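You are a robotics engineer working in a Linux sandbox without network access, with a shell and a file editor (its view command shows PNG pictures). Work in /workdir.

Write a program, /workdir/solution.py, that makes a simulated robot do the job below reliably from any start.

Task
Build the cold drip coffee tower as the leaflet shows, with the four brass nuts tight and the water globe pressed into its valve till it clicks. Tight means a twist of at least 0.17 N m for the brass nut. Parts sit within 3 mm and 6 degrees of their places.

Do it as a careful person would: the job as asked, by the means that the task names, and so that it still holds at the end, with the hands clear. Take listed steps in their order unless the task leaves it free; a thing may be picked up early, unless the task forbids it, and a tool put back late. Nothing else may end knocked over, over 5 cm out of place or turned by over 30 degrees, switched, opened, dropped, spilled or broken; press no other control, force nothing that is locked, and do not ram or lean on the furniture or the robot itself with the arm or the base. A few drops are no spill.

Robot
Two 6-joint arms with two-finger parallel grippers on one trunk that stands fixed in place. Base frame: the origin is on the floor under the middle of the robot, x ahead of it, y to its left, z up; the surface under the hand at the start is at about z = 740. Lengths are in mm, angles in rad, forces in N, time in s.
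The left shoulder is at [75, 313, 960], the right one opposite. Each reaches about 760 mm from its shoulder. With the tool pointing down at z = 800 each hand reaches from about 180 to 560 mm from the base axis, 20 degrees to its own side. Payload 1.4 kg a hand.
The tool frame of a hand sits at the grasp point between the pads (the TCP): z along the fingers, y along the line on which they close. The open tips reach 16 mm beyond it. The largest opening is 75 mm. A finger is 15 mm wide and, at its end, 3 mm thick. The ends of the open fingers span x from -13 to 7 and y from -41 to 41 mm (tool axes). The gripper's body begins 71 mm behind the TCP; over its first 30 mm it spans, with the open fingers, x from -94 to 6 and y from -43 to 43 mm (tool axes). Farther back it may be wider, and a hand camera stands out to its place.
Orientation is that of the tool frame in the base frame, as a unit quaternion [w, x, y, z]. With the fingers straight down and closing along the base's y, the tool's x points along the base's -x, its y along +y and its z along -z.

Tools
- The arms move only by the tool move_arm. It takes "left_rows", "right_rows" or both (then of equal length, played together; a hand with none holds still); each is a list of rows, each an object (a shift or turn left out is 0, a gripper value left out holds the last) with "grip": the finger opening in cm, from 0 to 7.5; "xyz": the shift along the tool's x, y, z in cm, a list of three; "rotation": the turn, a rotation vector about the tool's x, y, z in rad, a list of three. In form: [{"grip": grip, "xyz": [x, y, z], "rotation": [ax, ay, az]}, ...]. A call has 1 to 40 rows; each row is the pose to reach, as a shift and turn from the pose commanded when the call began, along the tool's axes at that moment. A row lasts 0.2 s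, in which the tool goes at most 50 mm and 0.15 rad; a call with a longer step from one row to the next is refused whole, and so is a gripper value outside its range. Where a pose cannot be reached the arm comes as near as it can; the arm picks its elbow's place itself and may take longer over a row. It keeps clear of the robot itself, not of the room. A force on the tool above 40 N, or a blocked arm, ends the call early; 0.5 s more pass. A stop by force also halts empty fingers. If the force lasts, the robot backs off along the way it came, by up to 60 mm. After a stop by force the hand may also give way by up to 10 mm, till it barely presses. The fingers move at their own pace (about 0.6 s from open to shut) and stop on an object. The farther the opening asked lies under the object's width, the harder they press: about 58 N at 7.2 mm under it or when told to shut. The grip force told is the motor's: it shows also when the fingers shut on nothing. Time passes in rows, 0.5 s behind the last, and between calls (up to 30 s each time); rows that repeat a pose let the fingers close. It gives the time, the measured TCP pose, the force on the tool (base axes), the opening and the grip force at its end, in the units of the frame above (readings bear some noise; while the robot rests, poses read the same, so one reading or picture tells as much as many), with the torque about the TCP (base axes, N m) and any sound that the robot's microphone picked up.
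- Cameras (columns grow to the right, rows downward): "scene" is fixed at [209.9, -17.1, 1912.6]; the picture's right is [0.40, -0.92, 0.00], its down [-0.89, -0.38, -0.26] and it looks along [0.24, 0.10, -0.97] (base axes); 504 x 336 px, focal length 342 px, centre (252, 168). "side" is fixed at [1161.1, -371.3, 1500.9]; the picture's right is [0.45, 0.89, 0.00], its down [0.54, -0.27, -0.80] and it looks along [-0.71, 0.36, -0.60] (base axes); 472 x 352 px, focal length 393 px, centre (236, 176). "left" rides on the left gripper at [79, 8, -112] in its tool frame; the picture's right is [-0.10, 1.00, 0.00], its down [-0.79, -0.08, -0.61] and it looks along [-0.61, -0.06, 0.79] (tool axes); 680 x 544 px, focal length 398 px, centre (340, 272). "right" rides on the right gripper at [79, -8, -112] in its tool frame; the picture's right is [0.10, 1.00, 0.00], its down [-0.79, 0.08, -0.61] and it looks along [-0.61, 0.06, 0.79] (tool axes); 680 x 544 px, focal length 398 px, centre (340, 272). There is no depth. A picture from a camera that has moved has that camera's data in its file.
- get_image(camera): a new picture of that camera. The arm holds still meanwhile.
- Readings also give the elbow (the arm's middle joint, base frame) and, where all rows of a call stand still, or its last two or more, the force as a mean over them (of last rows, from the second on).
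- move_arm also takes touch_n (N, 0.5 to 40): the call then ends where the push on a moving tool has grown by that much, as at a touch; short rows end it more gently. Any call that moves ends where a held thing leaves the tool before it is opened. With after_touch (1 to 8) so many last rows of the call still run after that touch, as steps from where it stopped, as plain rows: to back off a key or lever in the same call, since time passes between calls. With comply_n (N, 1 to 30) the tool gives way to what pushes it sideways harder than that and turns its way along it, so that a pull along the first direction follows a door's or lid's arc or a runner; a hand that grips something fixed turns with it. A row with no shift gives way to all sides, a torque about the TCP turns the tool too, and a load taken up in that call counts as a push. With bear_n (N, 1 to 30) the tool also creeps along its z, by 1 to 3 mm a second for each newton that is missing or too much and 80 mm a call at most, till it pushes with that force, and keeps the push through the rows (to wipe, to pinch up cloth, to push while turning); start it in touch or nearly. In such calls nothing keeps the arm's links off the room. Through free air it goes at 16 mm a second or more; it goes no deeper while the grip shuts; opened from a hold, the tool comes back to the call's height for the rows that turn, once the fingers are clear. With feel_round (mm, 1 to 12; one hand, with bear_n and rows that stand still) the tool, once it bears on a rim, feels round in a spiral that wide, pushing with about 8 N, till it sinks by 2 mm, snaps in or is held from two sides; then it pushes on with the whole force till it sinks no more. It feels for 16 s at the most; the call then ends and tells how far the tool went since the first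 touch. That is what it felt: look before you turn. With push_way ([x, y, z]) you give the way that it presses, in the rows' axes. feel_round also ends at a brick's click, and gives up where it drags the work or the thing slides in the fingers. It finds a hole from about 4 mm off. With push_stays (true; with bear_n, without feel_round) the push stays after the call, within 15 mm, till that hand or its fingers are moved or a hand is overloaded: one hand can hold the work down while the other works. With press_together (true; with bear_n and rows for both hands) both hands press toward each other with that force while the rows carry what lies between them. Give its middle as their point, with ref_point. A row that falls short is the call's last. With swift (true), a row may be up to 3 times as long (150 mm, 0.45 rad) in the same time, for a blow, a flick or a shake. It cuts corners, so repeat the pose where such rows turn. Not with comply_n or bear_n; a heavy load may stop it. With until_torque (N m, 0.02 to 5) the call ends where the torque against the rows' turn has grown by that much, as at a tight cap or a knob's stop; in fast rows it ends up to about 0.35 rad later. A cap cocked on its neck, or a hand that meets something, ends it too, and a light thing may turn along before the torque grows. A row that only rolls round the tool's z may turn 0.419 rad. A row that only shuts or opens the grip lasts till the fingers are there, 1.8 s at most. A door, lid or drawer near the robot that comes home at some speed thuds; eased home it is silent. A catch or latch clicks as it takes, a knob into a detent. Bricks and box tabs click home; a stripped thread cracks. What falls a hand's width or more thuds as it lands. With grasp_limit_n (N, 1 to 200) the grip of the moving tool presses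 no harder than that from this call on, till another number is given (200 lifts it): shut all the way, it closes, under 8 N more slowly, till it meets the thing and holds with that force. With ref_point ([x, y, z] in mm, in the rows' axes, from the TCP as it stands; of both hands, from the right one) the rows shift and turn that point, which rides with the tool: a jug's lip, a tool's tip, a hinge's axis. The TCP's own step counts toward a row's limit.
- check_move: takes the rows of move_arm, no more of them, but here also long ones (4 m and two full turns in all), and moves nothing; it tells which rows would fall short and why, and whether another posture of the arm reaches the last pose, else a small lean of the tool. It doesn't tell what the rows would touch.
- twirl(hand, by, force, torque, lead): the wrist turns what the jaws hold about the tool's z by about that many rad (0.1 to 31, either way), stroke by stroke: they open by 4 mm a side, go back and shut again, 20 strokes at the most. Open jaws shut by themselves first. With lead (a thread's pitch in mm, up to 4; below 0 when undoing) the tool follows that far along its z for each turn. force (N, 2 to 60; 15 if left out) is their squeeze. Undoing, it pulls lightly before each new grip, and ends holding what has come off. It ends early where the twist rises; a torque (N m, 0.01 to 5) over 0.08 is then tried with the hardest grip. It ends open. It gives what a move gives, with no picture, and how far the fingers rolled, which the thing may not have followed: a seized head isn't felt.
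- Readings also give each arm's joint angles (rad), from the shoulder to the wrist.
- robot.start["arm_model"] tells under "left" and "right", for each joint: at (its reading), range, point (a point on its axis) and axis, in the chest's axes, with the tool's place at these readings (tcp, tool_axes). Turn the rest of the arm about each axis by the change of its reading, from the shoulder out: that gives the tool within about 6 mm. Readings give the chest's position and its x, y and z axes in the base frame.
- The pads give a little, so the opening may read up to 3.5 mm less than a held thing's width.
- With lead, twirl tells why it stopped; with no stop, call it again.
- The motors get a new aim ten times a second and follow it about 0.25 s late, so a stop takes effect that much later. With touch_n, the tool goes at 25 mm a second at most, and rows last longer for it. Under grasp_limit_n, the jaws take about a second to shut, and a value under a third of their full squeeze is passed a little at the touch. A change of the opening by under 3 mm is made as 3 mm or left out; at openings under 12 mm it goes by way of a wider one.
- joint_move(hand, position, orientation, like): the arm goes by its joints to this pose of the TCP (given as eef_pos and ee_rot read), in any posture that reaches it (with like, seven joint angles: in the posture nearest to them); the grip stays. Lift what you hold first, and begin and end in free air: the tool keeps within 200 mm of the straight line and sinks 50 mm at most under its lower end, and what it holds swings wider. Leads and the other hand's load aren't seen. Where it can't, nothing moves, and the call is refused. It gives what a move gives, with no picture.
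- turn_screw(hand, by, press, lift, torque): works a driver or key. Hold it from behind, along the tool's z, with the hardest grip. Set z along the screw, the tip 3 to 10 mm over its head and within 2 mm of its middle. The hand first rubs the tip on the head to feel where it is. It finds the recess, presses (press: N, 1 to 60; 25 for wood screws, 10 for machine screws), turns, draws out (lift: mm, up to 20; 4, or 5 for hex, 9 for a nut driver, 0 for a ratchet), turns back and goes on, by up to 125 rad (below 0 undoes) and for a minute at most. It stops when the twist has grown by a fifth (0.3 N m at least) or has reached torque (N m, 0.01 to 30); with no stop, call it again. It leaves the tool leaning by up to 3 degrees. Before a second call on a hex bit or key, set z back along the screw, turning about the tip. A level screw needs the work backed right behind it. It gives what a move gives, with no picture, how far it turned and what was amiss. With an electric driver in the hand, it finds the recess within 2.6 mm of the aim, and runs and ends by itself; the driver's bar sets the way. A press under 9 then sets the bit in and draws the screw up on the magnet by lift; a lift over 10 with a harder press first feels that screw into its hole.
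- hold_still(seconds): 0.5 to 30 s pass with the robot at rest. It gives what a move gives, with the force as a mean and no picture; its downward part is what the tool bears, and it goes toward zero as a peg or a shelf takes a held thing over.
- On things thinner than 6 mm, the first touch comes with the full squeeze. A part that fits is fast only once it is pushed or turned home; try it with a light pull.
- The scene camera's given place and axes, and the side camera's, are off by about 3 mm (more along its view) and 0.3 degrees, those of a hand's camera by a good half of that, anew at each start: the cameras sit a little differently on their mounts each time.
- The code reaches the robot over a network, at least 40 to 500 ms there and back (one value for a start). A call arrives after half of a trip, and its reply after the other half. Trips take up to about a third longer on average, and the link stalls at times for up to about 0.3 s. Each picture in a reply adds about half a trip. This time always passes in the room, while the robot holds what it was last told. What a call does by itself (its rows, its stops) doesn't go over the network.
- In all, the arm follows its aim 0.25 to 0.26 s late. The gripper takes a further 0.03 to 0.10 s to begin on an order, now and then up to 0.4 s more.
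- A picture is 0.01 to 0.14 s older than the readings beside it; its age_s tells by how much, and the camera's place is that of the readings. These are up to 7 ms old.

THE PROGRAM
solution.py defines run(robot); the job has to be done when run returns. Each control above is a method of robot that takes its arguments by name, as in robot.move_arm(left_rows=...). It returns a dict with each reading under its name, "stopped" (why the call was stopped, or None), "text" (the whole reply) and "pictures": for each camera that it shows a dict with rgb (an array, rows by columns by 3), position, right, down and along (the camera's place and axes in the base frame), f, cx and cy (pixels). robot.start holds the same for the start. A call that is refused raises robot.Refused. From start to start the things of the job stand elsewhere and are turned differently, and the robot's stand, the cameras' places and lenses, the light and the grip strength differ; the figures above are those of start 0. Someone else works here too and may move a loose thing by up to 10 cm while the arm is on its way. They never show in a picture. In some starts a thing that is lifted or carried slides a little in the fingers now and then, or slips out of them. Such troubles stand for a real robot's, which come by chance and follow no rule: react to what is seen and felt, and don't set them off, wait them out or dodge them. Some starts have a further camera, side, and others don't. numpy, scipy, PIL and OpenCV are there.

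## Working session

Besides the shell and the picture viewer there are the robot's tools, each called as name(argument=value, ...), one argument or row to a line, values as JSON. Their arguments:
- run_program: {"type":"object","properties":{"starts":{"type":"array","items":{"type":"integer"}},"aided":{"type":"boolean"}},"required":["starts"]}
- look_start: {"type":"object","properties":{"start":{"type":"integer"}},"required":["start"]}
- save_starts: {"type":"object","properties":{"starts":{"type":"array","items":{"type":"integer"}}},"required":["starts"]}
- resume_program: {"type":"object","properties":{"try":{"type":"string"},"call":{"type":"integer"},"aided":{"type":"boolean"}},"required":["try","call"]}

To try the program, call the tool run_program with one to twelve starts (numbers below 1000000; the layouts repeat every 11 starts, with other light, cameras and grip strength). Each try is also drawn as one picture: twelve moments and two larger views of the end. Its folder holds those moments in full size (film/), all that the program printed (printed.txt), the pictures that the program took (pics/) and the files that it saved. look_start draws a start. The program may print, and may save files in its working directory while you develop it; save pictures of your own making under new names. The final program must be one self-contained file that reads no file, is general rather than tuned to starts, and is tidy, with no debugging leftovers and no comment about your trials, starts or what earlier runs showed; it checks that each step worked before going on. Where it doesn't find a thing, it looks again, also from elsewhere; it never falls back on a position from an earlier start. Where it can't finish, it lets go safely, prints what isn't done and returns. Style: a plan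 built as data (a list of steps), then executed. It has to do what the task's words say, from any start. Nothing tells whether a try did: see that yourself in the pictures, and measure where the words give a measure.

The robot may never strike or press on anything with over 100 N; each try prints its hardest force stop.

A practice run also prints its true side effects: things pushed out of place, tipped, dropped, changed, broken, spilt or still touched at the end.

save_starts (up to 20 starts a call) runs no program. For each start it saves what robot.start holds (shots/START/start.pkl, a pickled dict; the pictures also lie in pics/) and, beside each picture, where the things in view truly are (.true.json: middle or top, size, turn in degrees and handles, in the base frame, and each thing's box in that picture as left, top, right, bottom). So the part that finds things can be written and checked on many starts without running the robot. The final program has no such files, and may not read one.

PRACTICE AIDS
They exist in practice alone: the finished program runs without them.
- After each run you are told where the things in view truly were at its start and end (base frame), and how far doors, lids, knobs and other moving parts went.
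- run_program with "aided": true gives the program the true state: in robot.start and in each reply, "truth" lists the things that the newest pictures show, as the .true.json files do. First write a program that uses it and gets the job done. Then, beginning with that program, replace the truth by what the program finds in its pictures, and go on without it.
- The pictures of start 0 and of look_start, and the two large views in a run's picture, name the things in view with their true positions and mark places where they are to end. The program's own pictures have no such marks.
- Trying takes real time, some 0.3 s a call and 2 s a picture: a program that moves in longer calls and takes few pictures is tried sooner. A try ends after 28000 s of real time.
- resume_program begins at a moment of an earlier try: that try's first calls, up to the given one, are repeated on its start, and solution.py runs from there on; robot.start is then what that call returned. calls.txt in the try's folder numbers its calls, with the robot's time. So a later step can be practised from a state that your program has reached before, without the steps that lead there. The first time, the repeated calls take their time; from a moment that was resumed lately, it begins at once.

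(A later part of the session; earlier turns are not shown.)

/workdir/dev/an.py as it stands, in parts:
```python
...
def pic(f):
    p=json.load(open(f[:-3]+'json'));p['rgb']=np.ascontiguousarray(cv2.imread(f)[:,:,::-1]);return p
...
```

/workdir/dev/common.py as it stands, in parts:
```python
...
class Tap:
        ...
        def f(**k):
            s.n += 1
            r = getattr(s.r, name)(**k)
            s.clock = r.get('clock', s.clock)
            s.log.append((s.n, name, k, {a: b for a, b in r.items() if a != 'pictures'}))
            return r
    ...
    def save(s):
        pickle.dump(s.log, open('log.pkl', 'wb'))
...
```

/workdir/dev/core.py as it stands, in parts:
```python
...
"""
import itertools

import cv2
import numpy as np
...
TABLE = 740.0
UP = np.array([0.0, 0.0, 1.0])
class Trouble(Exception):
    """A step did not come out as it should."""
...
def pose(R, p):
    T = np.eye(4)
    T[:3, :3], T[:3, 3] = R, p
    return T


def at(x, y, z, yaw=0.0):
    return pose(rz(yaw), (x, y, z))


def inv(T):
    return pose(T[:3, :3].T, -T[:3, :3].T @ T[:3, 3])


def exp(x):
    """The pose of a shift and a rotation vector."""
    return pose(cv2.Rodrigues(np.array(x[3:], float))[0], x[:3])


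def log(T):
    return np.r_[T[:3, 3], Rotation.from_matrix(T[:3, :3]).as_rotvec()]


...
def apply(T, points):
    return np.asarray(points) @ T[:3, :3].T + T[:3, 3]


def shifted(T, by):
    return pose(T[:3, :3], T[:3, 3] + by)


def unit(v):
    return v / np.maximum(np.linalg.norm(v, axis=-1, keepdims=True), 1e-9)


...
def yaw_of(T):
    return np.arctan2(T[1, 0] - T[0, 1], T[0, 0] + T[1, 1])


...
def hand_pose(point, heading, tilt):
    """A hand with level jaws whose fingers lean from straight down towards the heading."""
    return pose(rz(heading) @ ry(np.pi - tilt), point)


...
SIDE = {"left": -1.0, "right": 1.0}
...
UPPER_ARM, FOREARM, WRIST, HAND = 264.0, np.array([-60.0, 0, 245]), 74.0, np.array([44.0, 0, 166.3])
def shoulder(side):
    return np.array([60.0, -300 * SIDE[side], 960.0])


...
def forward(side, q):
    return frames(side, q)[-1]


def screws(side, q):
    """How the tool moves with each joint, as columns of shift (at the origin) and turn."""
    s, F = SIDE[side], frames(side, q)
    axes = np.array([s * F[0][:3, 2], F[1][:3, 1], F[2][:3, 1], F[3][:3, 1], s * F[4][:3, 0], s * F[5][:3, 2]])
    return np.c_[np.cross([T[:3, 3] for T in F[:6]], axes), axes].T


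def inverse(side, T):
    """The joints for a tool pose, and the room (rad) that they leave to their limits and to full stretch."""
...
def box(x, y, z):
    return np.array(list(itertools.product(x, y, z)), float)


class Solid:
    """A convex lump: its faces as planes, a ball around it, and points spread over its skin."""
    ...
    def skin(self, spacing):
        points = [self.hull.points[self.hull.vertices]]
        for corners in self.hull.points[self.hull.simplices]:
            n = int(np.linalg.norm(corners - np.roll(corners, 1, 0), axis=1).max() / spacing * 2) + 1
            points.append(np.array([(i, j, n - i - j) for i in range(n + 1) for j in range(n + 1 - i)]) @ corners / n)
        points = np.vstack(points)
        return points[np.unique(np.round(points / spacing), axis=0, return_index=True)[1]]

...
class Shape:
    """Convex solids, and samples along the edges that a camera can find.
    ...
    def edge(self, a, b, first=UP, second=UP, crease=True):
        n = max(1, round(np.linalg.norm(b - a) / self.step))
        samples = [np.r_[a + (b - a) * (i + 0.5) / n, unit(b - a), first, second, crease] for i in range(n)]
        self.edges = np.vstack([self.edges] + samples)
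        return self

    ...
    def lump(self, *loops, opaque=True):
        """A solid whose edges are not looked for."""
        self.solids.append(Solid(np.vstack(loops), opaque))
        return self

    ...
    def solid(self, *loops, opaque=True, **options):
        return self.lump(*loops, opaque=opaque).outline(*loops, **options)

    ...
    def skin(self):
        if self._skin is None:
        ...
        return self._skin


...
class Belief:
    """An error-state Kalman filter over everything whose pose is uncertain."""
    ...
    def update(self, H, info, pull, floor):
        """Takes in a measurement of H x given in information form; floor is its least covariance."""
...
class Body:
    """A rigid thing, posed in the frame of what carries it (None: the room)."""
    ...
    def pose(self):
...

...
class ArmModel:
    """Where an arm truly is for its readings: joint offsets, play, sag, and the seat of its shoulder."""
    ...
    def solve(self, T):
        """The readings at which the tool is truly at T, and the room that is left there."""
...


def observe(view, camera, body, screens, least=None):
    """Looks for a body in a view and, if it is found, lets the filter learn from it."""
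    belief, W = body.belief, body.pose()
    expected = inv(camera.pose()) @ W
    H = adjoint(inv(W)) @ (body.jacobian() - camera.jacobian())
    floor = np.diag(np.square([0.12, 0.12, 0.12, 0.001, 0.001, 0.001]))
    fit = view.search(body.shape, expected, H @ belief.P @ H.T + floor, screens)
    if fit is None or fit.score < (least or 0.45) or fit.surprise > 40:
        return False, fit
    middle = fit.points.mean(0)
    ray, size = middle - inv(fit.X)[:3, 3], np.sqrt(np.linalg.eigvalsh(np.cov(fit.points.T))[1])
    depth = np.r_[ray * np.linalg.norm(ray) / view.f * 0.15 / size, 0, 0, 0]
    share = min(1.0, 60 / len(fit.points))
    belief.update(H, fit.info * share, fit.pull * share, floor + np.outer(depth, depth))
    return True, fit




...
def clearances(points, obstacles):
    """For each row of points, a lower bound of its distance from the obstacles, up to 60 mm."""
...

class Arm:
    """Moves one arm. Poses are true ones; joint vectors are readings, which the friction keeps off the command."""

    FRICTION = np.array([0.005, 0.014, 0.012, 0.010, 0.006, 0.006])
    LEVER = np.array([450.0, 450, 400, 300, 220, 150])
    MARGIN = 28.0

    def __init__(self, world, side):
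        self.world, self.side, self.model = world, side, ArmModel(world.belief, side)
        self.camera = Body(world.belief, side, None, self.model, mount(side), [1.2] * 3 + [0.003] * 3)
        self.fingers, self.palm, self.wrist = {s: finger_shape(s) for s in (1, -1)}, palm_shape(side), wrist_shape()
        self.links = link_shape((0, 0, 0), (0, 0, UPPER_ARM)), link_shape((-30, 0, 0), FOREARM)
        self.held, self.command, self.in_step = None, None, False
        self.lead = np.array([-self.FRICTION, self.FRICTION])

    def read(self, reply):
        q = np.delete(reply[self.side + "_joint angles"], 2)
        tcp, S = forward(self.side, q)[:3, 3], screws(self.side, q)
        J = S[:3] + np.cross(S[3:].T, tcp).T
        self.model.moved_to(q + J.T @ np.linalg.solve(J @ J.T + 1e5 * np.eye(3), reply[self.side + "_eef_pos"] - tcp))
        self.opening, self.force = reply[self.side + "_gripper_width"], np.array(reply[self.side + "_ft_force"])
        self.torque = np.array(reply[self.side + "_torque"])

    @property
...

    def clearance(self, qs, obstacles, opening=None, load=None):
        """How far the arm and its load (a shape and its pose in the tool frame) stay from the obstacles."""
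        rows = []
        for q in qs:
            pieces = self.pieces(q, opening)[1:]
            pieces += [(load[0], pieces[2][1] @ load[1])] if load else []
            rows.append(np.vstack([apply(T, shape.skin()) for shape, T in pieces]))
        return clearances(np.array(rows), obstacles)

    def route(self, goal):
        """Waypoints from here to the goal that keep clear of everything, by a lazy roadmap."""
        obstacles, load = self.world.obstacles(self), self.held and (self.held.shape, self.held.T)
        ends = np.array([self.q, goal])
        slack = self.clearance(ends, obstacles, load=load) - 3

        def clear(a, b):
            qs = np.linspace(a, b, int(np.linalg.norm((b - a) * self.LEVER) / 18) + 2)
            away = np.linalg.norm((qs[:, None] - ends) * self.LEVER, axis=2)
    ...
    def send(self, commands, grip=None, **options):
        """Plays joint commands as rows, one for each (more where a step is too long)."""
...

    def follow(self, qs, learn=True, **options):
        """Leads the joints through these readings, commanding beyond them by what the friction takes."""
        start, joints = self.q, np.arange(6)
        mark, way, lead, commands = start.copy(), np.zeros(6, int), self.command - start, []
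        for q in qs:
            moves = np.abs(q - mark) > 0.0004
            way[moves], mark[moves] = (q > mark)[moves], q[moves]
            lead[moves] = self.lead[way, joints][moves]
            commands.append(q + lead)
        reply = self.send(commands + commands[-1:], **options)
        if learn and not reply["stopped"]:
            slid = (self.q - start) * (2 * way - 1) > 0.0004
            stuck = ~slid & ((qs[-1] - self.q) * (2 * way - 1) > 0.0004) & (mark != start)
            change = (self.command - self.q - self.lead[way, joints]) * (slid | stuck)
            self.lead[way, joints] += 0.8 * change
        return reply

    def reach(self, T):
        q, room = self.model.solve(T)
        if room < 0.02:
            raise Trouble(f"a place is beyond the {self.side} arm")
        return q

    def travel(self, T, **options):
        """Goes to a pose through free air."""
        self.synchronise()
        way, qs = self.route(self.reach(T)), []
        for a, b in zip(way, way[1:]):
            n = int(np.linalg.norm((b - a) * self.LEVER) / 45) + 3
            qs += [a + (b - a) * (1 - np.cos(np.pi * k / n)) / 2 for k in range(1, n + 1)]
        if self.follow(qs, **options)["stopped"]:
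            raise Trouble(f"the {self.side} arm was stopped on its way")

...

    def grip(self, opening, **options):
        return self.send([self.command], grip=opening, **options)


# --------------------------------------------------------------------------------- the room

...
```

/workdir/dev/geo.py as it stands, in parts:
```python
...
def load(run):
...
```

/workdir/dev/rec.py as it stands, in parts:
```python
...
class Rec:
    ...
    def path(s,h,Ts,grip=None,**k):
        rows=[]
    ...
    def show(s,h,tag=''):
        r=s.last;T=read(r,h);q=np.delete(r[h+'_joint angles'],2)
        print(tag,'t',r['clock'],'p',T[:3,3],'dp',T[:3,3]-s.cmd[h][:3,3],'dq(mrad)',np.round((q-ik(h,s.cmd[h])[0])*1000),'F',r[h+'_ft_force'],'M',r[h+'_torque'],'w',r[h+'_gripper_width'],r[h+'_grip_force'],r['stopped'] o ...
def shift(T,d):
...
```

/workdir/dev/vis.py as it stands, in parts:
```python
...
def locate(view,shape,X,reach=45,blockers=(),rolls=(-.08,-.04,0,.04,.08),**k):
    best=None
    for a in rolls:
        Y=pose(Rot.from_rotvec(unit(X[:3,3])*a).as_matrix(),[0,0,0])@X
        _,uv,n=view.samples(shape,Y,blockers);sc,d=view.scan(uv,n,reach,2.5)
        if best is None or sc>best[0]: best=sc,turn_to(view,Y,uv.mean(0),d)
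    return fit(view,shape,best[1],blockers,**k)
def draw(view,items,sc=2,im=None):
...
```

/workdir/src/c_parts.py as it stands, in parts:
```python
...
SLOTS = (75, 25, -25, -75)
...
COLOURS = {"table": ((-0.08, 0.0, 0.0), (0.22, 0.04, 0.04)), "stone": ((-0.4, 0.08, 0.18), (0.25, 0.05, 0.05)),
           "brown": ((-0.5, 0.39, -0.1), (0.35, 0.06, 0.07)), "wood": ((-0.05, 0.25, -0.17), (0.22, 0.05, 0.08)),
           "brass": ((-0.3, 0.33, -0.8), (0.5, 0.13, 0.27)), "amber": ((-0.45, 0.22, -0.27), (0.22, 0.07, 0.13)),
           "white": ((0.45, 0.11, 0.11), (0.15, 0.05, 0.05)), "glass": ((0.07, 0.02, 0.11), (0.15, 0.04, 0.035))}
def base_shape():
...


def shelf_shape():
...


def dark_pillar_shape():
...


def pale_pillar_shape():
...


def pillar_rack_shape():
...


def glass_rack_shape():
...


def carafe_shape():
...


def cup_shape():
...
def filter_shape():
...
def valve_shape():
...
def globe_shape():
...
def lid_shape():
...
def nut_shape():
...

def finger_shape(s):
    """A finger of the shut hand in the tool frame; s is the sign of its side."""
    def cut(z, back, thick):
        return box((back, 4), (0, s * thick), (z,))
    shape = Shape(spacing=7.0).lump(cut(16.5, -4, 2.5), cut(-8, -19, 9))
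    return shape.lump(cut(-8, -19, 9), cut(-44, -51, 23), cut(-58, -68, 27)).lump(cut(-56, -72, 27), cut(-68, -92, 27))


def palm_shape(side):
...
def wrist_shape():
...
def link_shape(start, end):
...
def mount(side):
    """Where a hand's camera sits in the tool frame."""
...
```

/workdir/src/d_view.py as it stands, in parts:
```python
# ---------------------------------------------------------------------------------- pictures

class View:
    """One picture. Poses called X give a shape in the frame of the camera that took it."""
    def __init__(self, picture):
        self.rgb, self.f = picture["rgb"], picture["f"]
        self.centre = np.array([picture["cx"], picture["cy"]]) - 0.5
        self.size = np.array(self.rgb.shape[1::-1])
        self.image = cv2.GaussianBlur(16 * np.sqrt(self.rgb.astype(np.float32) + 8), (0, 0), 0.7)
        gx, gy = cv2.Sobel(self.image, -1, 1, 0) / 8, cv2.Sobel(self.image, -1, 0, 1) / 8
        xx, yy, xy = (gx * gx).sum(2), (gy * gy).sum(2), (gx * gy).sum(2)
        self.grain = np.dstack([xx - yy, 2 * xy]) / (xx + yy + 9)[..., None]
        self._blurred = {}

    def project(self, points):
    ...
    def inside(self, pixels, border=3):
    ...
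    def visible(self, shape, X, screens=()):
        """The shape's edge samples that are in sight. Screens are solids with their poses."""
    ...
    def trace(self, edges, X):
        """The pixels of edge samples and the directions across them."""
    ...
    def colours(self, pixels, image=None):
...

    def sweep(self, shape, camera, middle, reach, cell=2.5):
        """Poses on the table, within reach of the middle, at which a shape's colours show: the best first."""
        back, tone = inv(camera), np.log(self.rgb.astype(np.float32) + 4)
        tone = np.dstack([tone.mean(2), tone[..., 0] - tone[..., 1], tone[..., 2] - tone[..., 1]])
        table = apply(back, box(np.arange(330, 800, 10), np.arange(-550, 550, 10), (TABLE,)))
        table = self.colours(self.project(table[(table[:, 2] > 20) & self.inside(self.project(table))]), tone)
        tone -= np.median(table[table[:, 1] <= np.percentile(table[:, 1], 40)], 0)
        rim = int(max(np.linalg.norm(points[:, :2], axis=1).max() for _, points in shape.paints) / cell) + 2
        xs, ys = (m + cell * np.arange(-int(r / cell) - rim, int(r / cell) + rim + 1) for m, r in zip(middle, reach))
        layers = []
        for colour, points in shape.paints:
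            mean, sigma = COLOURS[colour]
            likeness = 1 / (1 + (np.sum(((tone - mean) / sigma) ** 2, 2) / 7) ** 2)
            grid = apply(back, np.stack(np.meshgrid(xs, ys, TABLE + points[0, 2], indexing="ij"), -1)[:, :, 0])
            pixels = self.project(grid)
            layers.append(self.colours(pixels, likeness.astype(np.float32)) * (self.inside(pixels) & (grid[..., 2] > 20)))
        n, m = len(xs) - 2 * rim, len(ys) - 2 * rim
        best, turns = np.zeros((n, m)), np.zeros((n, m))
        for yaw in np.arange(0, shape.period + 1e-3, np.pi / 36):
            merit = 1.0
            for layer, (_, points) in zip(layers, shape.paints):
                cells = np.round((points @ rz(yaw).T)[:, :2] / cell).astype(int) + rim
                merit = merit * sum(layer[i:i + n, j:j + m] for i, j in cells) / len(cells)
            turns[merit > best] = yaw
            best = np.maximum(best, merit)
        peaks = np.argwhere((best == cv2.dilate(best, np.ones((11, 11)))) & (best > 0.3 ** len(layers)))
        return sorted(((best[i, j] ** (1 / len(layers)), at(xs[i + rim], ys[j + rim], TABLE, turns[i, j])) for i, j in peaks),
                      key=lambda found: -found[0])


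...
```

View /workdir/v/a.png

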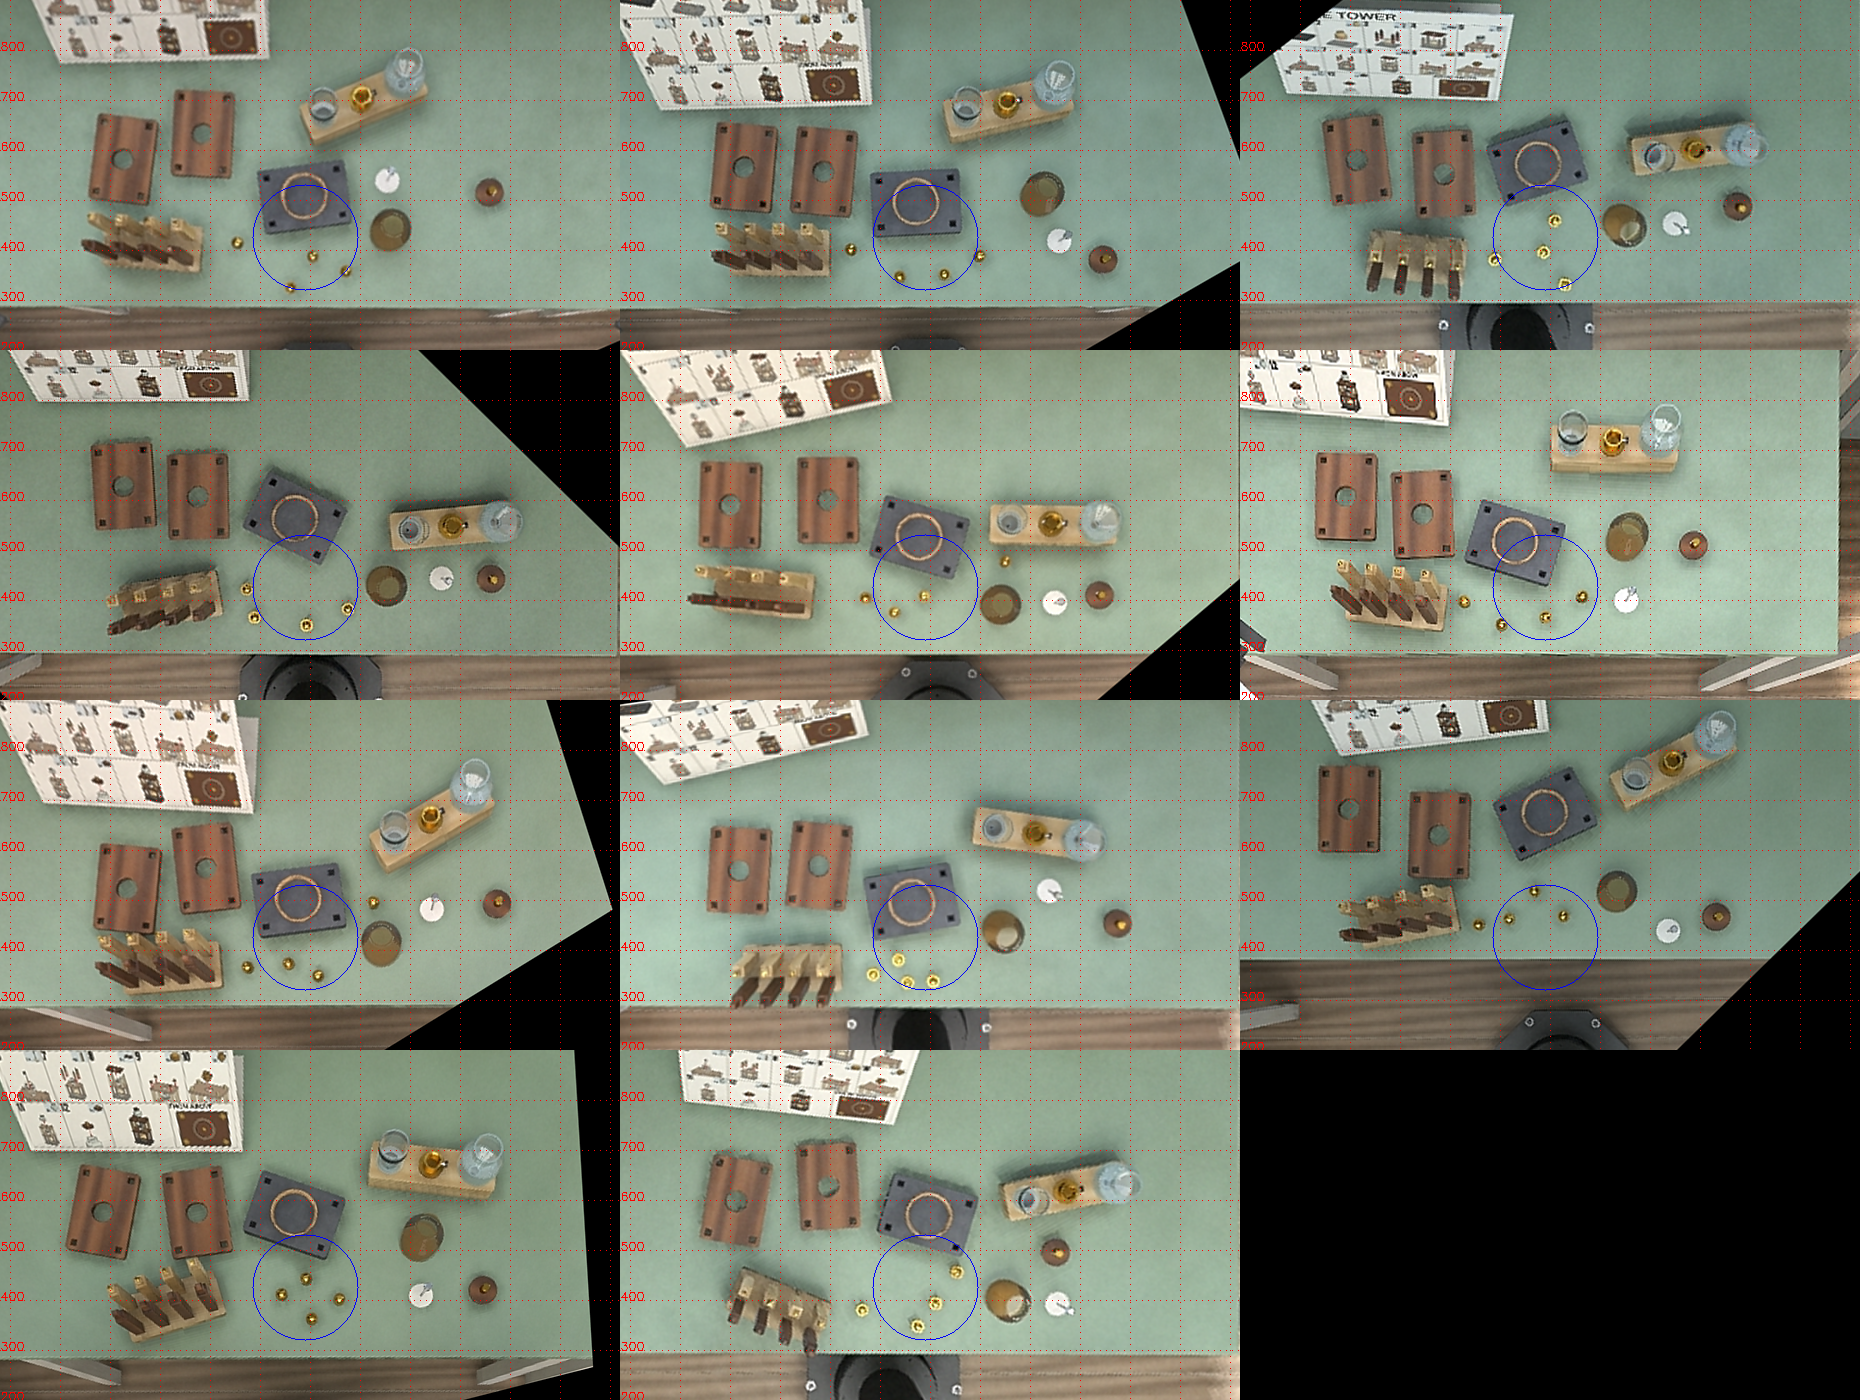

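```bash
cd /workdir
python3 - <<'EOF'
s=open('src/f_arm.py').read()
a=s.index('class Arm:');b=s.index('    def read(self')
s=s[:a]+'''class Arm:
    """Moves one arm. Poses are true ones; joint vectors are readings, which lie off the command under load."""

    FRICTION = np.array([4.4, 12.0, 9.0, 8.0, 6.8, 6.8]) / 1000
    STIFFNESS = np.array([80.0, 80, 80, 10, 10, 10]) * 1000
    LEVER = np.array([450.0, 450, 400, 300, 220, 150])
    MARGIN = 28.0

    def __init__(self, world, side):
        self.world, self.side, self.model = world, side, ArmModel(world.belief, side)
        self.camera = Body(world.belief, side, None, self.model, mount(side), [1.2] * 3 + [0.003] * 3)
        self.fingers, self.palm, self.wrist = {s: finger_shape(s) for s in (1, -1)}, palm_shape(side), wrist_shape()
        self.links = link_shape((0, 0, 0), (0, 0, UPPER_ARM)), link_shape((-30, 0, 0), FOREARM)
        self.held, self.command, self.in_step, self.bias = None, None, False, np.zeros(6)

'''+s[b:]
a=s.index('    def clearance(self');b=s.index('    def route(self')
s=s[:a]+'''    def clearance(self, qs, obstacles, opening=None, load=None, which=np.s_[1:]):
        """How far pieces of the arm and its load (a shape and its pose in the tool frame) stay from the obstacles."""
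        rows = []
        for q in qs:
            pieces = self.pieces(q, opening)
            pieces = pieces[which] + ([(load[0], pieces[3][1] @ load[1])] if load else [])
            rows.append(np.vstack([apply(T, shape.skin()) for shape, T in pieces]))
        return clearances(np.array(rows), obstacles)

'''+s[b:]
a=s.index('    def follow(self');b=s.index('    def reach(self')
s=s[:a]+'''    def bend(self, q, force, point):
        """How far the command must lie beyond the joints for a point of the tool to exert a force."""
        return screws(self.side, q).T @ np.r_[force, np.cross(apply(forward(self.side, q), point), force)] / self.STIFFNESS

    def holding(self, q, push=(0, 0, 0)):
        """The command that holds the joints at q, with the load, while the load or the fingertips push."""
        point, weight = (self.held.T[:3, 3], self.held.kind.weight) if self.held else (TIPS, 0)
        return q + self.bias + self.bend(q, weight * UP + push, point)

    def follow(self, qs, push=None, **options):
        """Leads the joints through these readings, commanding beyond them by what the friction takes."""
        start = trail = self.q
        commands = []
        for q, force in zip(qs, np.broadcast_to(0 if push is None else push, (len(qs), 3))):
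            trail = np.clip(trail, q - 0.002, q + 0.002)
            commands.append(self.holding(q, force) + self.FRICTION * (q - trail) / 0.002)
        reply = self.send(commands + commands[-1:], **options)
        if push is None and not reply["stopped"]:
            self.bias += 0.2 * np.clip(qs[-1] - self.q, -0.01, 0.01) * (np.abs(qs[-1] - start) > 0.02)
        return reply

    def shake(self, T, push=(0, 0, 0)):
        """Rocks the joints, less and less, so that their friction lets them come to rest at a pose."""
        command, rock = self.holding(self.reach(T), push), self.FRICTION * (1, 1, -1, -1, -1, 1)
        self.send([command] + [command + rock * size * (-1) ** k for k, size in enumerate(np.linspace(2.1, 1, 8))] + [command])

    def settle(self, T, point, within=0.7):
        """Brings a point of the tool to its place in free air as exactly as the joints allow."""
        for _ in range(3):
            self.shake(T)
            miss = apply(self.pose(), point) - apply(T, point)
            if np.linalg.norm(miss * (1, 1, 0.4)) < within:
                return
            self.bias += 0.6 * np.clip(self.reach(T) - self.q, -0.02, 0.02)

'''+s[b:]
s=s.replace('''        if self.follow(qs, **options)["stopped"]:
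            raise Trouble(f"the {self.side} arm was stopped on its way")''','''        if self.follow(qs, **options)["stopped"]:
            raise Trouble(f"the {self.side} arm was stopped on its way")''')
s=s.replace('''    def grip(self, opening, **options):
        return self.send([self.command], grip=opening, **options)
''','''    def grip(self, opening):
        """Moves the fingers while the joints are at ease."""
        return self.send([self.holding(self.q)] * 3, grip=opening)
''')
a=s.index('# --------------------------------------------------------------------------------- the room')
open('src/f_arm.py','w').write(s[:a].rstrip()+'\n')
open('src/g_room.py','w').write('''

# ---------------------------------------------------------------------------------- the room

class World:
    """The robot, its cameras and the things on the table."""

    def __init__(self, robot):
        self.robot, self.belief, self.bodies = robot, Belief(), []
        self.arms = {side: Arm(self, side) for side in SIDE}
        self.cameras = {side: arm.camera for side, arm in self.arms.items()}
        self.views = {name: View(picture) for name, picture in robot.start["pictures"].items()}
        for name, picture in robot.start["pictures"].items():
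            if name not in SIDE:
                axes = Rotation.from_matrix(np.array([picture["right"], picture["down"], picture["along"]]).T)
                self.cameras[name] = Body(self.belief, name, None, None, pose(axes.as_matrix(), picture["position"]),
                                          [3, 3, 5] + [0.005] * 3)
        self.table = Solid(box((-200, 1500), (-1200, 1200), (TABLE - 300, TABLE)))
        self.furniture = [self.table, Solid(box((-100, 115), (-420, 420), (TABLE, 1010)))]
        for arm in self.arms.values():
            arm.read(robot.start)

    def call(self, name, **arguments):
        reply = getattr(self.robot, name)(**arguments)
        for arm in self.arms.values() if "left_eef_pos" in reply else ():
            arm.read(reply)
        return reply

    def add(self, name, carrier, T, sigma):
        body = Body(self.belief, name, KINDS[name].shape, carrier, T, sigma)
        body.kind, body.fitted = KINDS[name], False
        self.bodies.append(body)
        return body

    def all(self, name):
        return [body for body in self.bodies if body.name == name]

    def other(self, arm):
        return next(other for other in self.arms.values() if other is not arm)

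    def obstacles(self, arm=None, but=()):
        """Solids with their poses; with an arm, those that it could hit, the other arm among them."""
        pieces = [(body.shape, body.pose()) for body in self.bodies if body not in but and not (arm and body is arm.held)]
        pieces += self.other(arm).pieces() if arm else []
        return [(solid, np.eye(4)) for solid in self.furniture if solid not in but] + \\
               [(solid, T) for shape, T in pieces for solid in shape.solids]

    def screens(self, camera, body, arms=None):
        """What may hide a body from a camera at this pose; arms, if given, are their pieces."""
        pieces = [(other.shape, other.pose()) for other in self.bodies if other is not body]
        pieces += arms or [piece for arm in self.arms.values() for piece in arm.pieces()]
        back = inv(camera)
        target = apply(back @ body.pose(), body.shape.skin())
        middle = (target.min(0) + target.max(0)) / 2
        size = np.linalg.norm(target - middle, axis=1).max() + 40
        solids = [(solid, back @ T) for shape, T in pieces for solid in shape.solids if solid.opaque]
        points = np.array([apply(T, solid.middle) for solid, T in solids])
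        shares = np.clip(points @ middle / (middle @ middle), 0, 1)
        apart = np.linalg.norm(points - np.outer(shares, middle), axis=1) - shares * size
        return [screen for screen, gap in zip(solids, apart) if gap < screen[0].radius]

    def in_sight(self, name, body, camera=None, arms=None):
        """The edge samples of a body that a camera should see."""
        camera = self.cameras[name].pose() if camera is None else camera
        return self.views[name].visible(body.shape, inv(camera) @ body.pose(), self.screens(camera, body, arms))

    def picture(self, name):
        self.views[name] = View(self.call("get_image", camera=name)["pictures"][name])

    def observe(self, name, body):
        camera = self.cameras[name]
        return observe(self.views[name], camera, body, self.screens(camera.pose(), body))

    def look(self, name, *wanted):
        """Takes a picture, gets its bearings from the large things in it, and returns the wanted ones that it found."""
        self.picture(name)
        marks = [body for body in self.bodies if body.kind.landmark and body not in wanted]
        marks = sorted(((len(self.in_sight(name, body)), body) for body in marks), key=lambda mark: -mark[0])
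        for count, body in marks[:5]:
            if count > 60:
                self.observe(name, body)
        return [body for body in wanted if self.observe(name, body)]
''')
s=open('src/e_world.py').read()
s=s.replace('''def observe(view, camera, body, screens, least=None):''','''def observe(view, camera, body, screens):''')
s=s.replace('''    if fit is None or fit.score < (least or 0.45) or fit.surprise > 40:
        return False, fit
''','''    report(view, camera, body, fit, screens)
    if fit is None or fit.score < body.kind.least or fit.surprise > 40:
        return None
''').replace("    return True, fit","    return fit")
s=s.replace('def observe(','''def report(*what):
    pass


def note(*what):
    pass


def observe(''')
open('src/e_world.py','w').write(s)
s=open('src/c_parts.py').read()
s=s.replace('''def finger_shape(s):''','''@dataclass
class Kind:
    """What is known of a kind of part.

    A grip is a point of the part, the point of the tool that goes there, the part's width at it,
    and the heading of the hand in the part's frame (None: any). Entry is how far above its seat
    the part first meets what takes it.
    """
    shape: Shape
    weight: float = 0.0
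    grips: tuple = ()
    tilts: tuple = (30, 37, 44, 51)
    play: float = 9.0
    entry: float = 0.0
    landmark: bool = False
    least: float = 0.45


TIPS, PADS = np.array([2.0, 0, 12]), np.array([-2.0, 0, 3])
QUARTERS = [k * np.pi / 2 for k in range(4)]
STEEP = (30, 37, 44, 51, 58, 65, 72, 80, 88)

KINDS = {
    "base": Kind(base_shape(), landmark=True),
    "pillar rack": Kind(pillar_rack_shape(), landmark=True, least=0.4),
    "glass rack": Kind(glass_rack_shape(), landmark=True, least=0.4),
    "carafe": Kind(carafe_shape(), 1.2, [((0, 0, 79), TIPS, 45, None)], entry=6.3),
    "dark pillar": Kind(dark_pillar_shape(), 0.35, [((0, 0, z), PADS, 20, a) for z in (98, 108) for a in QUARTERS],
                        play=5.5, entry=14, landmark=True),
    "pale pillar": Kind(pale_pillar_shape(), 0.3, [((0, 0, z), PADS, 20, a) for z in (85, 97) for a in QUARTERS],
                        play=5.5, entry=14, landmark=True, least=0.4),
    "shelf": Kind(shelf_shape(), 1.6, [((0, y, 8), TIPS, 40, a) for y in (-40, 40) for a in (0, np.pi)],
                  tilts=(10, 16, 23, 30, 37, 44, 51), entry=26, landmark=True),
    "cup": Kind(cup_shape(), 0.7, [((0, 0, 50), PADS, 54, None)], STEEP, entry=30, least=0.35),
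    "filter": Kind(filter_shape(), 0.3, [((0, 0, 68), TIPS, 13, None)], entry=58),
    "nut": Kind(nut_shape(), 0.4, [((0, 0, 7.7), TIPS, 26, None)], entry=10),
    "valve": Kind(valve_shape(), 1.5, [((6, 0, 13), TIPS, 46, a) for a in (np.pi / 2, -np.pi / 2)], STEEP, entry=28),
    "globe": Kind(globe_shape(), 1.5, [((0, 0, 74), TIPS, 50, None)], STEEP[3:], entry=18, least=0.35),
    "lid": Kind(lid_shape(), 0.4, [((0, 0, 22), TIPS, 16, None)], (44, 48, 52, 56), entry=8),
}


def finger_shape(s):''')
s=s.replace("shape = Shape(spacing=7.0).lump(cut(16.5, -4, 2.5), cut(-8, -19, 9))","shape = Shape(spacing=7.0).lump(cut(16.5, -4, 2.5), cut(-8, -19, 9))")
open('src/c_parts.py','w').write(s)
s=open('src/a_geom.py').read()
s=s.replace("import itertools\n","import itertools\nfrom dataclasses import dataclass\n")
open('src/a_geom.py','w').write(s)
EOF
cat > src/h_find.py <<'EOF'


# ---------------------------------------------------------------------------- finding things

LOOSE = ["base", "pillar rack", "glass rack", "shelf", "shelf", "carafe", "lid", "filter", "nut", "nut", "nut", "nut"]
RACKS = {"pillar rack": [(name, (x, y, 19)) for name, y in (("dark pillar", -25), ("pale pillar", 25)) for x in SLOTS],
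         "glass rack": [("cup", (-82, 0, 40)), ("valve", (0, 0, 40)), ("globe", (82, 0, 40))]}
ON_TABLE = [9, 9, 0.15, 0.001, 0.001, 0.06]
IN_RACK = [0.5, 0.5, 0.2, 0.006, 0.006, 0.02]


def park(arm):
    s = SIDE[arm.side]
    arm.travel(hand_pose((215, -s * 500, 1020), -s * 0.9, 0.35), grip=75)


def vantage(world, arm, body, point=None, skip=0):
    """A free pose of a hand whose camera sees much of a body, or of the part of it around a point."""
    middle = apply(body.pose(), body.shape.skin().mean(0)) if point is None else point
    obstacles, other, lens = world.obstacles(arm), world.other(arm).pieces(), world.views[arm.side]
    radial = np.arctan2(*(middle - shoulder(arm.side))[1::-1])
    rng, choices = np.random.default_rng(skip), []
    for k in range(900):
        T = hand_pose((0, 0, 0), radial + rng.uniform(-0.9, 0.9), rng.uniform(0, 1.3))
        C, distance = T @ arm.camera.T, rng.uniform(220, 400)
        ray = unit(np.r_[(rng.uniform((160, 80), (520, 170)) - lens.centre) / lens.f, 1])
        T = shifted(T, middle - C[:3, :3] @ ray * distance - C[:3, 3])
        q, room = arm.model.solve(T)
        if room > 0.15 and T[0, 3] > 200 and arm.clearance([q], obstacles, 75)[0] > 45:
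            edges = world.in_sight(arm.side, body, T @ arm.camera.T, other + arm.pieces(q, 75))
            seen = np.sum(np.linalg.norm(apply(body.pose(), edges[:, :3]) - middle, axis=1) < (200 if point is None else 60))
            choices.append((seen / distance / (1 + np.linalg.norm(q - arm.q) / 6), k, T))
            if len(choices) == 30:
                break
    if not choices:
        raise Trouble(f"no view of the {body.name} for the {arm.side} hand")
    return max(choices)[2]


def candidates(world, camera, name, middle, reach, but=()):
    """Places of a kind of thing in a camera's last picture that no known thing takes up."""
    taken = [(solid, T) for solid, T in world.obstacles(but=[*but, *world.furniture])]
    found = world.views[camera].sweep(KINDS[name].shape, world.cameras[camera].pose(), middle, reach)
    return [T for merit, T in found[:12] if merit > 0.6 and clearances(apply(T, [[(0, 0, 5)]]), taken)[0] > 5]


def survey(world):
    """Finds everything on the table, and lets each hand learn its errors from a few views."""
    unknown = Solid(box((280, 1000), (-600, 600), (TABLE, TABLE + 175)))
    world.furniture.append(unknown)
    for arm in world.arms.values():
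        park(arm)
    world.furniture.remove(unknown)
    world.picture("scene")
    for name in LOOSE:
        places = candidates(world, "scene", name, (570, 0), (310, 580))
        if not places:
            raise Trouble(f"a {name} is nowhere to be seen")
        body = world.add(name, None, places[0], ON_TABLE)
        for part, spot in RACKS.get(name, ()):
            world.add(part, body, at(*spot), IN_RACK)
        world.observe("scene", body)
    world.edge = world.views["scene"].table_edge(world.cameras["scene"].pose())
    behind = max(apply(shelf.pose(), shelf.shape.skin())[:, 0].max() for shelf in world.all("shelf")) + 15
    world.furniture.append(Solid(np.vstack([box((behind, 1100), (80, 600), (TABLE,)), box((behind + 90, 1100), (80, 600), (1050,))])))
    for side, names in (("left", ("base", "pillar rack", "shelf")), ("right", ("base", "glass rack", "lid"))):
        arm = world.arms[side]
        for name in names:
            arm.travel(vantage(world, arm, world.all(name)[0]))
            world.look(side, *[body for body in world.bodies if not body.kind.landmark and len(world.in_sight(side, body)) > 30])
        park(arm)
EOF
python3 - <<'EOF'
s=open('/workdir/src/d_view.py').read()
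a=s.index('    def sweep(');b=s.index('        rim = int(max(')
s=s[:a]+'''    def colour_map(self, colour, camera, xs, ys, z):
        """How much the picture looks like a colour at a level grid of points in the room."""
        back = inv(camera)
        if self._tone is None:
            tone = np.log(self.rgb.astype(np.float32) + 4)
            tone = np.dstack([tone.mean(2), tone[..., 0] - tone[..., 1], tone[..., 2] - tone[..., 1]])
            table = apply(back, box(np.arange(330, 800, 10), np.arange(-550, 550, 10), (TABLE,)))
            table = self.colours(self.project(table[(table[:, 2] > 20) & self.inside(self.project(table))]), tone)
            self._tone = tone - np.median(table[table[:, 1] <= np.percentile(table[:, 1], 40)], 0)
        mean, sigma = COLOURS[colour]
        likeness = 1 / (1 + (np.sum(((self._tone - mean) / sigma) ** 2, 2) / 7) ** 2)
        grid = apply(back, np.stack(np.meshgrid(xs, ys, z, indexing="ij"), -1)[:, :, 0])
        pixels = self.project(grid)
        return self.colours(pixels, likeness.astype(np.float32)) * (self.inside(pixels) & (grid[..., 2] > 20))

    def table_edge(self, camera):
        """The x of the table's near edge."""
        xs = np.arange(150, 550, 2.0)
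        green = self.colour_map("table", camera, xs, np.arange(-200, 200, 5.0), TABLE).mean(1)
        return xs[np.argmin(np.cumsum(green - 0.35))]

    def sweep(self, shape, camera, middle, reach, cell=2.5):
        """Poses on the table, within reach of the middle, at which a shape's colours show: the best first."""
'''+s[b:]
a=s.index('        layers = []');b=s.index('        n, m = len(xs)')
s=s[:a]+'''        layers = [self.colour_map(colour, camera, xs, ys, TABLE + points[0, 2]) for colour, points in shape.paints]
'''+s[b:]
s=s.replace("        self._blurred = {}","        self._blurred, self._tone = {}, None")
open('/workdir/src/d_view.py','w').write(s)
EOF
cat >> dev/common.py <<'EOF'
SHOTS = []
def note(*a): print(f'[{TAP.n} t{TAP.clock:.0f}]', *[round(float(x), 2) if isinstance(x, (float, np.floating)) else x for x in a])
def report(view, camera, body, fit, screens):
    ok = fit is not None and fit.score >= body.kind.least and fit.surprise <= 40
    exp0 = inv(camera.pose()) @ body.pose()
    d = camera.pose()[:3, :3] @ (fit.X[:3, 3] - exp0[:3, 3]) if fit else None
    print(f'      {camera.name} {body.name}', 'ok' if ok else 'NO', f'{fit.score:.2f} s{fit.surprise:.0f} n{len(fit.points)} d{d.round(1)}' if fit else '')
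    X = fit.X if fit else exp0; e = view.visible(body.shape, X, screens)
    SHOTS.append(dict(n=TAP.n, cam=camera.name, name=body.name, ok=ok, X=X, exp=exp0, C=camera.pose(), score=fit.score if fit else 0, px=view.trace(e, X)[0].astype(np.float32), screens=[(s.hull.points[s.hull.vertices].astype(np.float32), T) for s, T in screens]))
def guarded(f):
    def run(robot):
        global TAP
        out = sys.stdout; sys.stdout = open('out.txt', 'w', buffering=1); TAP = tap = Tap(robot); t = time.time()
        try: f(tap)
        except Exception as e: traceback.print_exc(file=sys.stdout); print(repr(e), file=out)
        tap.save(); pickle.dump(SHOTS, open('shots.pkl', 'wb')); print('calls', tap.n, 'clock', tap.clock, 'real', round(time.time() - t), file=out); sys.stdout = out
    return run
EOF
cat > dev/x3.py <<'EOF'
@guarded
def run(robot):
    w = World(robot); survey(w); note('edge', w.edge)
    for h, names in (('right', ['carafe', 'nut', 'filter', 'lid', 'cup', 'valve', 'globe']), ('left', ['nut', 'pillar rack'])):
        arm = w.arms[h]
        for name in names:
            for k in range(2):
                b = w.all(name)[k if name == 'nut' else 0]
                try: arm.travel(vantage(w, arm, b, skip=k + 1))
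                except Trouble as e: note(e); continue
                note(name); w.look(h, b)
        park(arm)
    for b in w.bodies: note(b.name, b.pose()[:3, 3], np.degrees(yaw_of(b.pose())))
EOF
python3 dev/build.py dev/common.py dev/x3.py
cat > dev/fake.py <<'EOF'
"kinematic stand-in for the robot: no pictures but those of a recorded run; for testing planners"
from an import *
class Fake:
    class Refused(Exception): pass
    def __init__(s,start):
        s.start=pickle.load(open(f'/workdir/shots/{start}/start.pkl','rb'));s.st=start
        s.q={h:np.delete(s.start[h+'_joint angles'],2) for h in SIDE};s.w={h:75 for h in SIDE};s.t=0
    def reply(s):
        r=dict(stopped=None,text='',clock=s.t)
        for h in SIDE: r.update({h+'_joint angles':np.insert(s.q[h],2,0),h+'_eef_pos':forward(h,s.q[h])[:3,3],h+'_gripper_width':s.w[h],h+'_ft_force':np.zeros(3),h+'_torque':np.zeros(3),h+'_grip_force':0})
        return r
    def joint_move(s,hand,position,orientation):
        s.q[hand]=inverse(hand,pose(Rotation.from_quat(np.roll(orientation,-1)).as_matrix(),position))[0];return s.reply()
    def move_arm(s,**k):
        for h in SIDE:
            if h+'_rows' in k:
                r=k[h+'_rows'][-1];s.q[h]=inverse(h,forward(h,s.q[h])@exp(np.r_[np.array(r['xyz'])*10,r['rotation']]))[0];s.w[h]=r.get('grip',s.w[h]/10)*10;s.t+=.2*len(k[h+'_rows'])+.7
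        return s.reply()
    def get_image(s,camera):
        if camera=='scene': return dict(pictures={camera:pic(sorted(glob.glob(f'/workdir/runs/008_start{s.st}/pics/*_scene.png'))[1])})
        p=dict(s.start['pictures'][camera]);p['rgb']=p['rgb']*0;return dict(pictures={camera:p})
EOF
cat > dev/t.py <<'EOF'
import sys;sys.path.insert(0,'dev')
from fake import *
import core
for s in (0,8):
    t=time.time();w=World(Fake(s));w.look=lambda *a:[];survey(w);print(time.time()-t,w.edge,w.robot.t,[(b.name,b.pose()[:2,3].round()) for b in w.bodies if not b.carrier])
EOF
python3 dev/t.py
```

```text
3.7509891986846924 284.0 43.6 [('base', array([503.,  12.])), ('pillar rack', array([408., 312.])), ('glass rack', array([ 687., -102.])), ('shelf', array([631., 215.])), ('shelf', array([580., 373.])), ('carafe', array([ 435., -156.])), ('lid', array([ 514., -355.])), ('filter', array([ 539., -153.])), ('nut', array([327.,  41.])), ('nut', array([359., -71.])), ('nut', array([388.,  -4.])), ('nut', array([415., 146.]))]
9.935616731643677 380.0 47.400000000000006 [('base', array([668.,  10.])), ('pillar rack', array([464., 282.])), ('glass rack', array([ 762., -240.])), ('shelf', array([628., 220.])), ('shelf', array([679., 400.])), ('carafe', array([ 513., -131.])), ('lid', array([ 465., -330.])), ('filter', array([ 438., -236.])), ('nut', array([452., 142.])), ('nut', array([464.,  84.])), ('nut', array([519.,  30.])), ('nut', array([468., -23.]))]
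```

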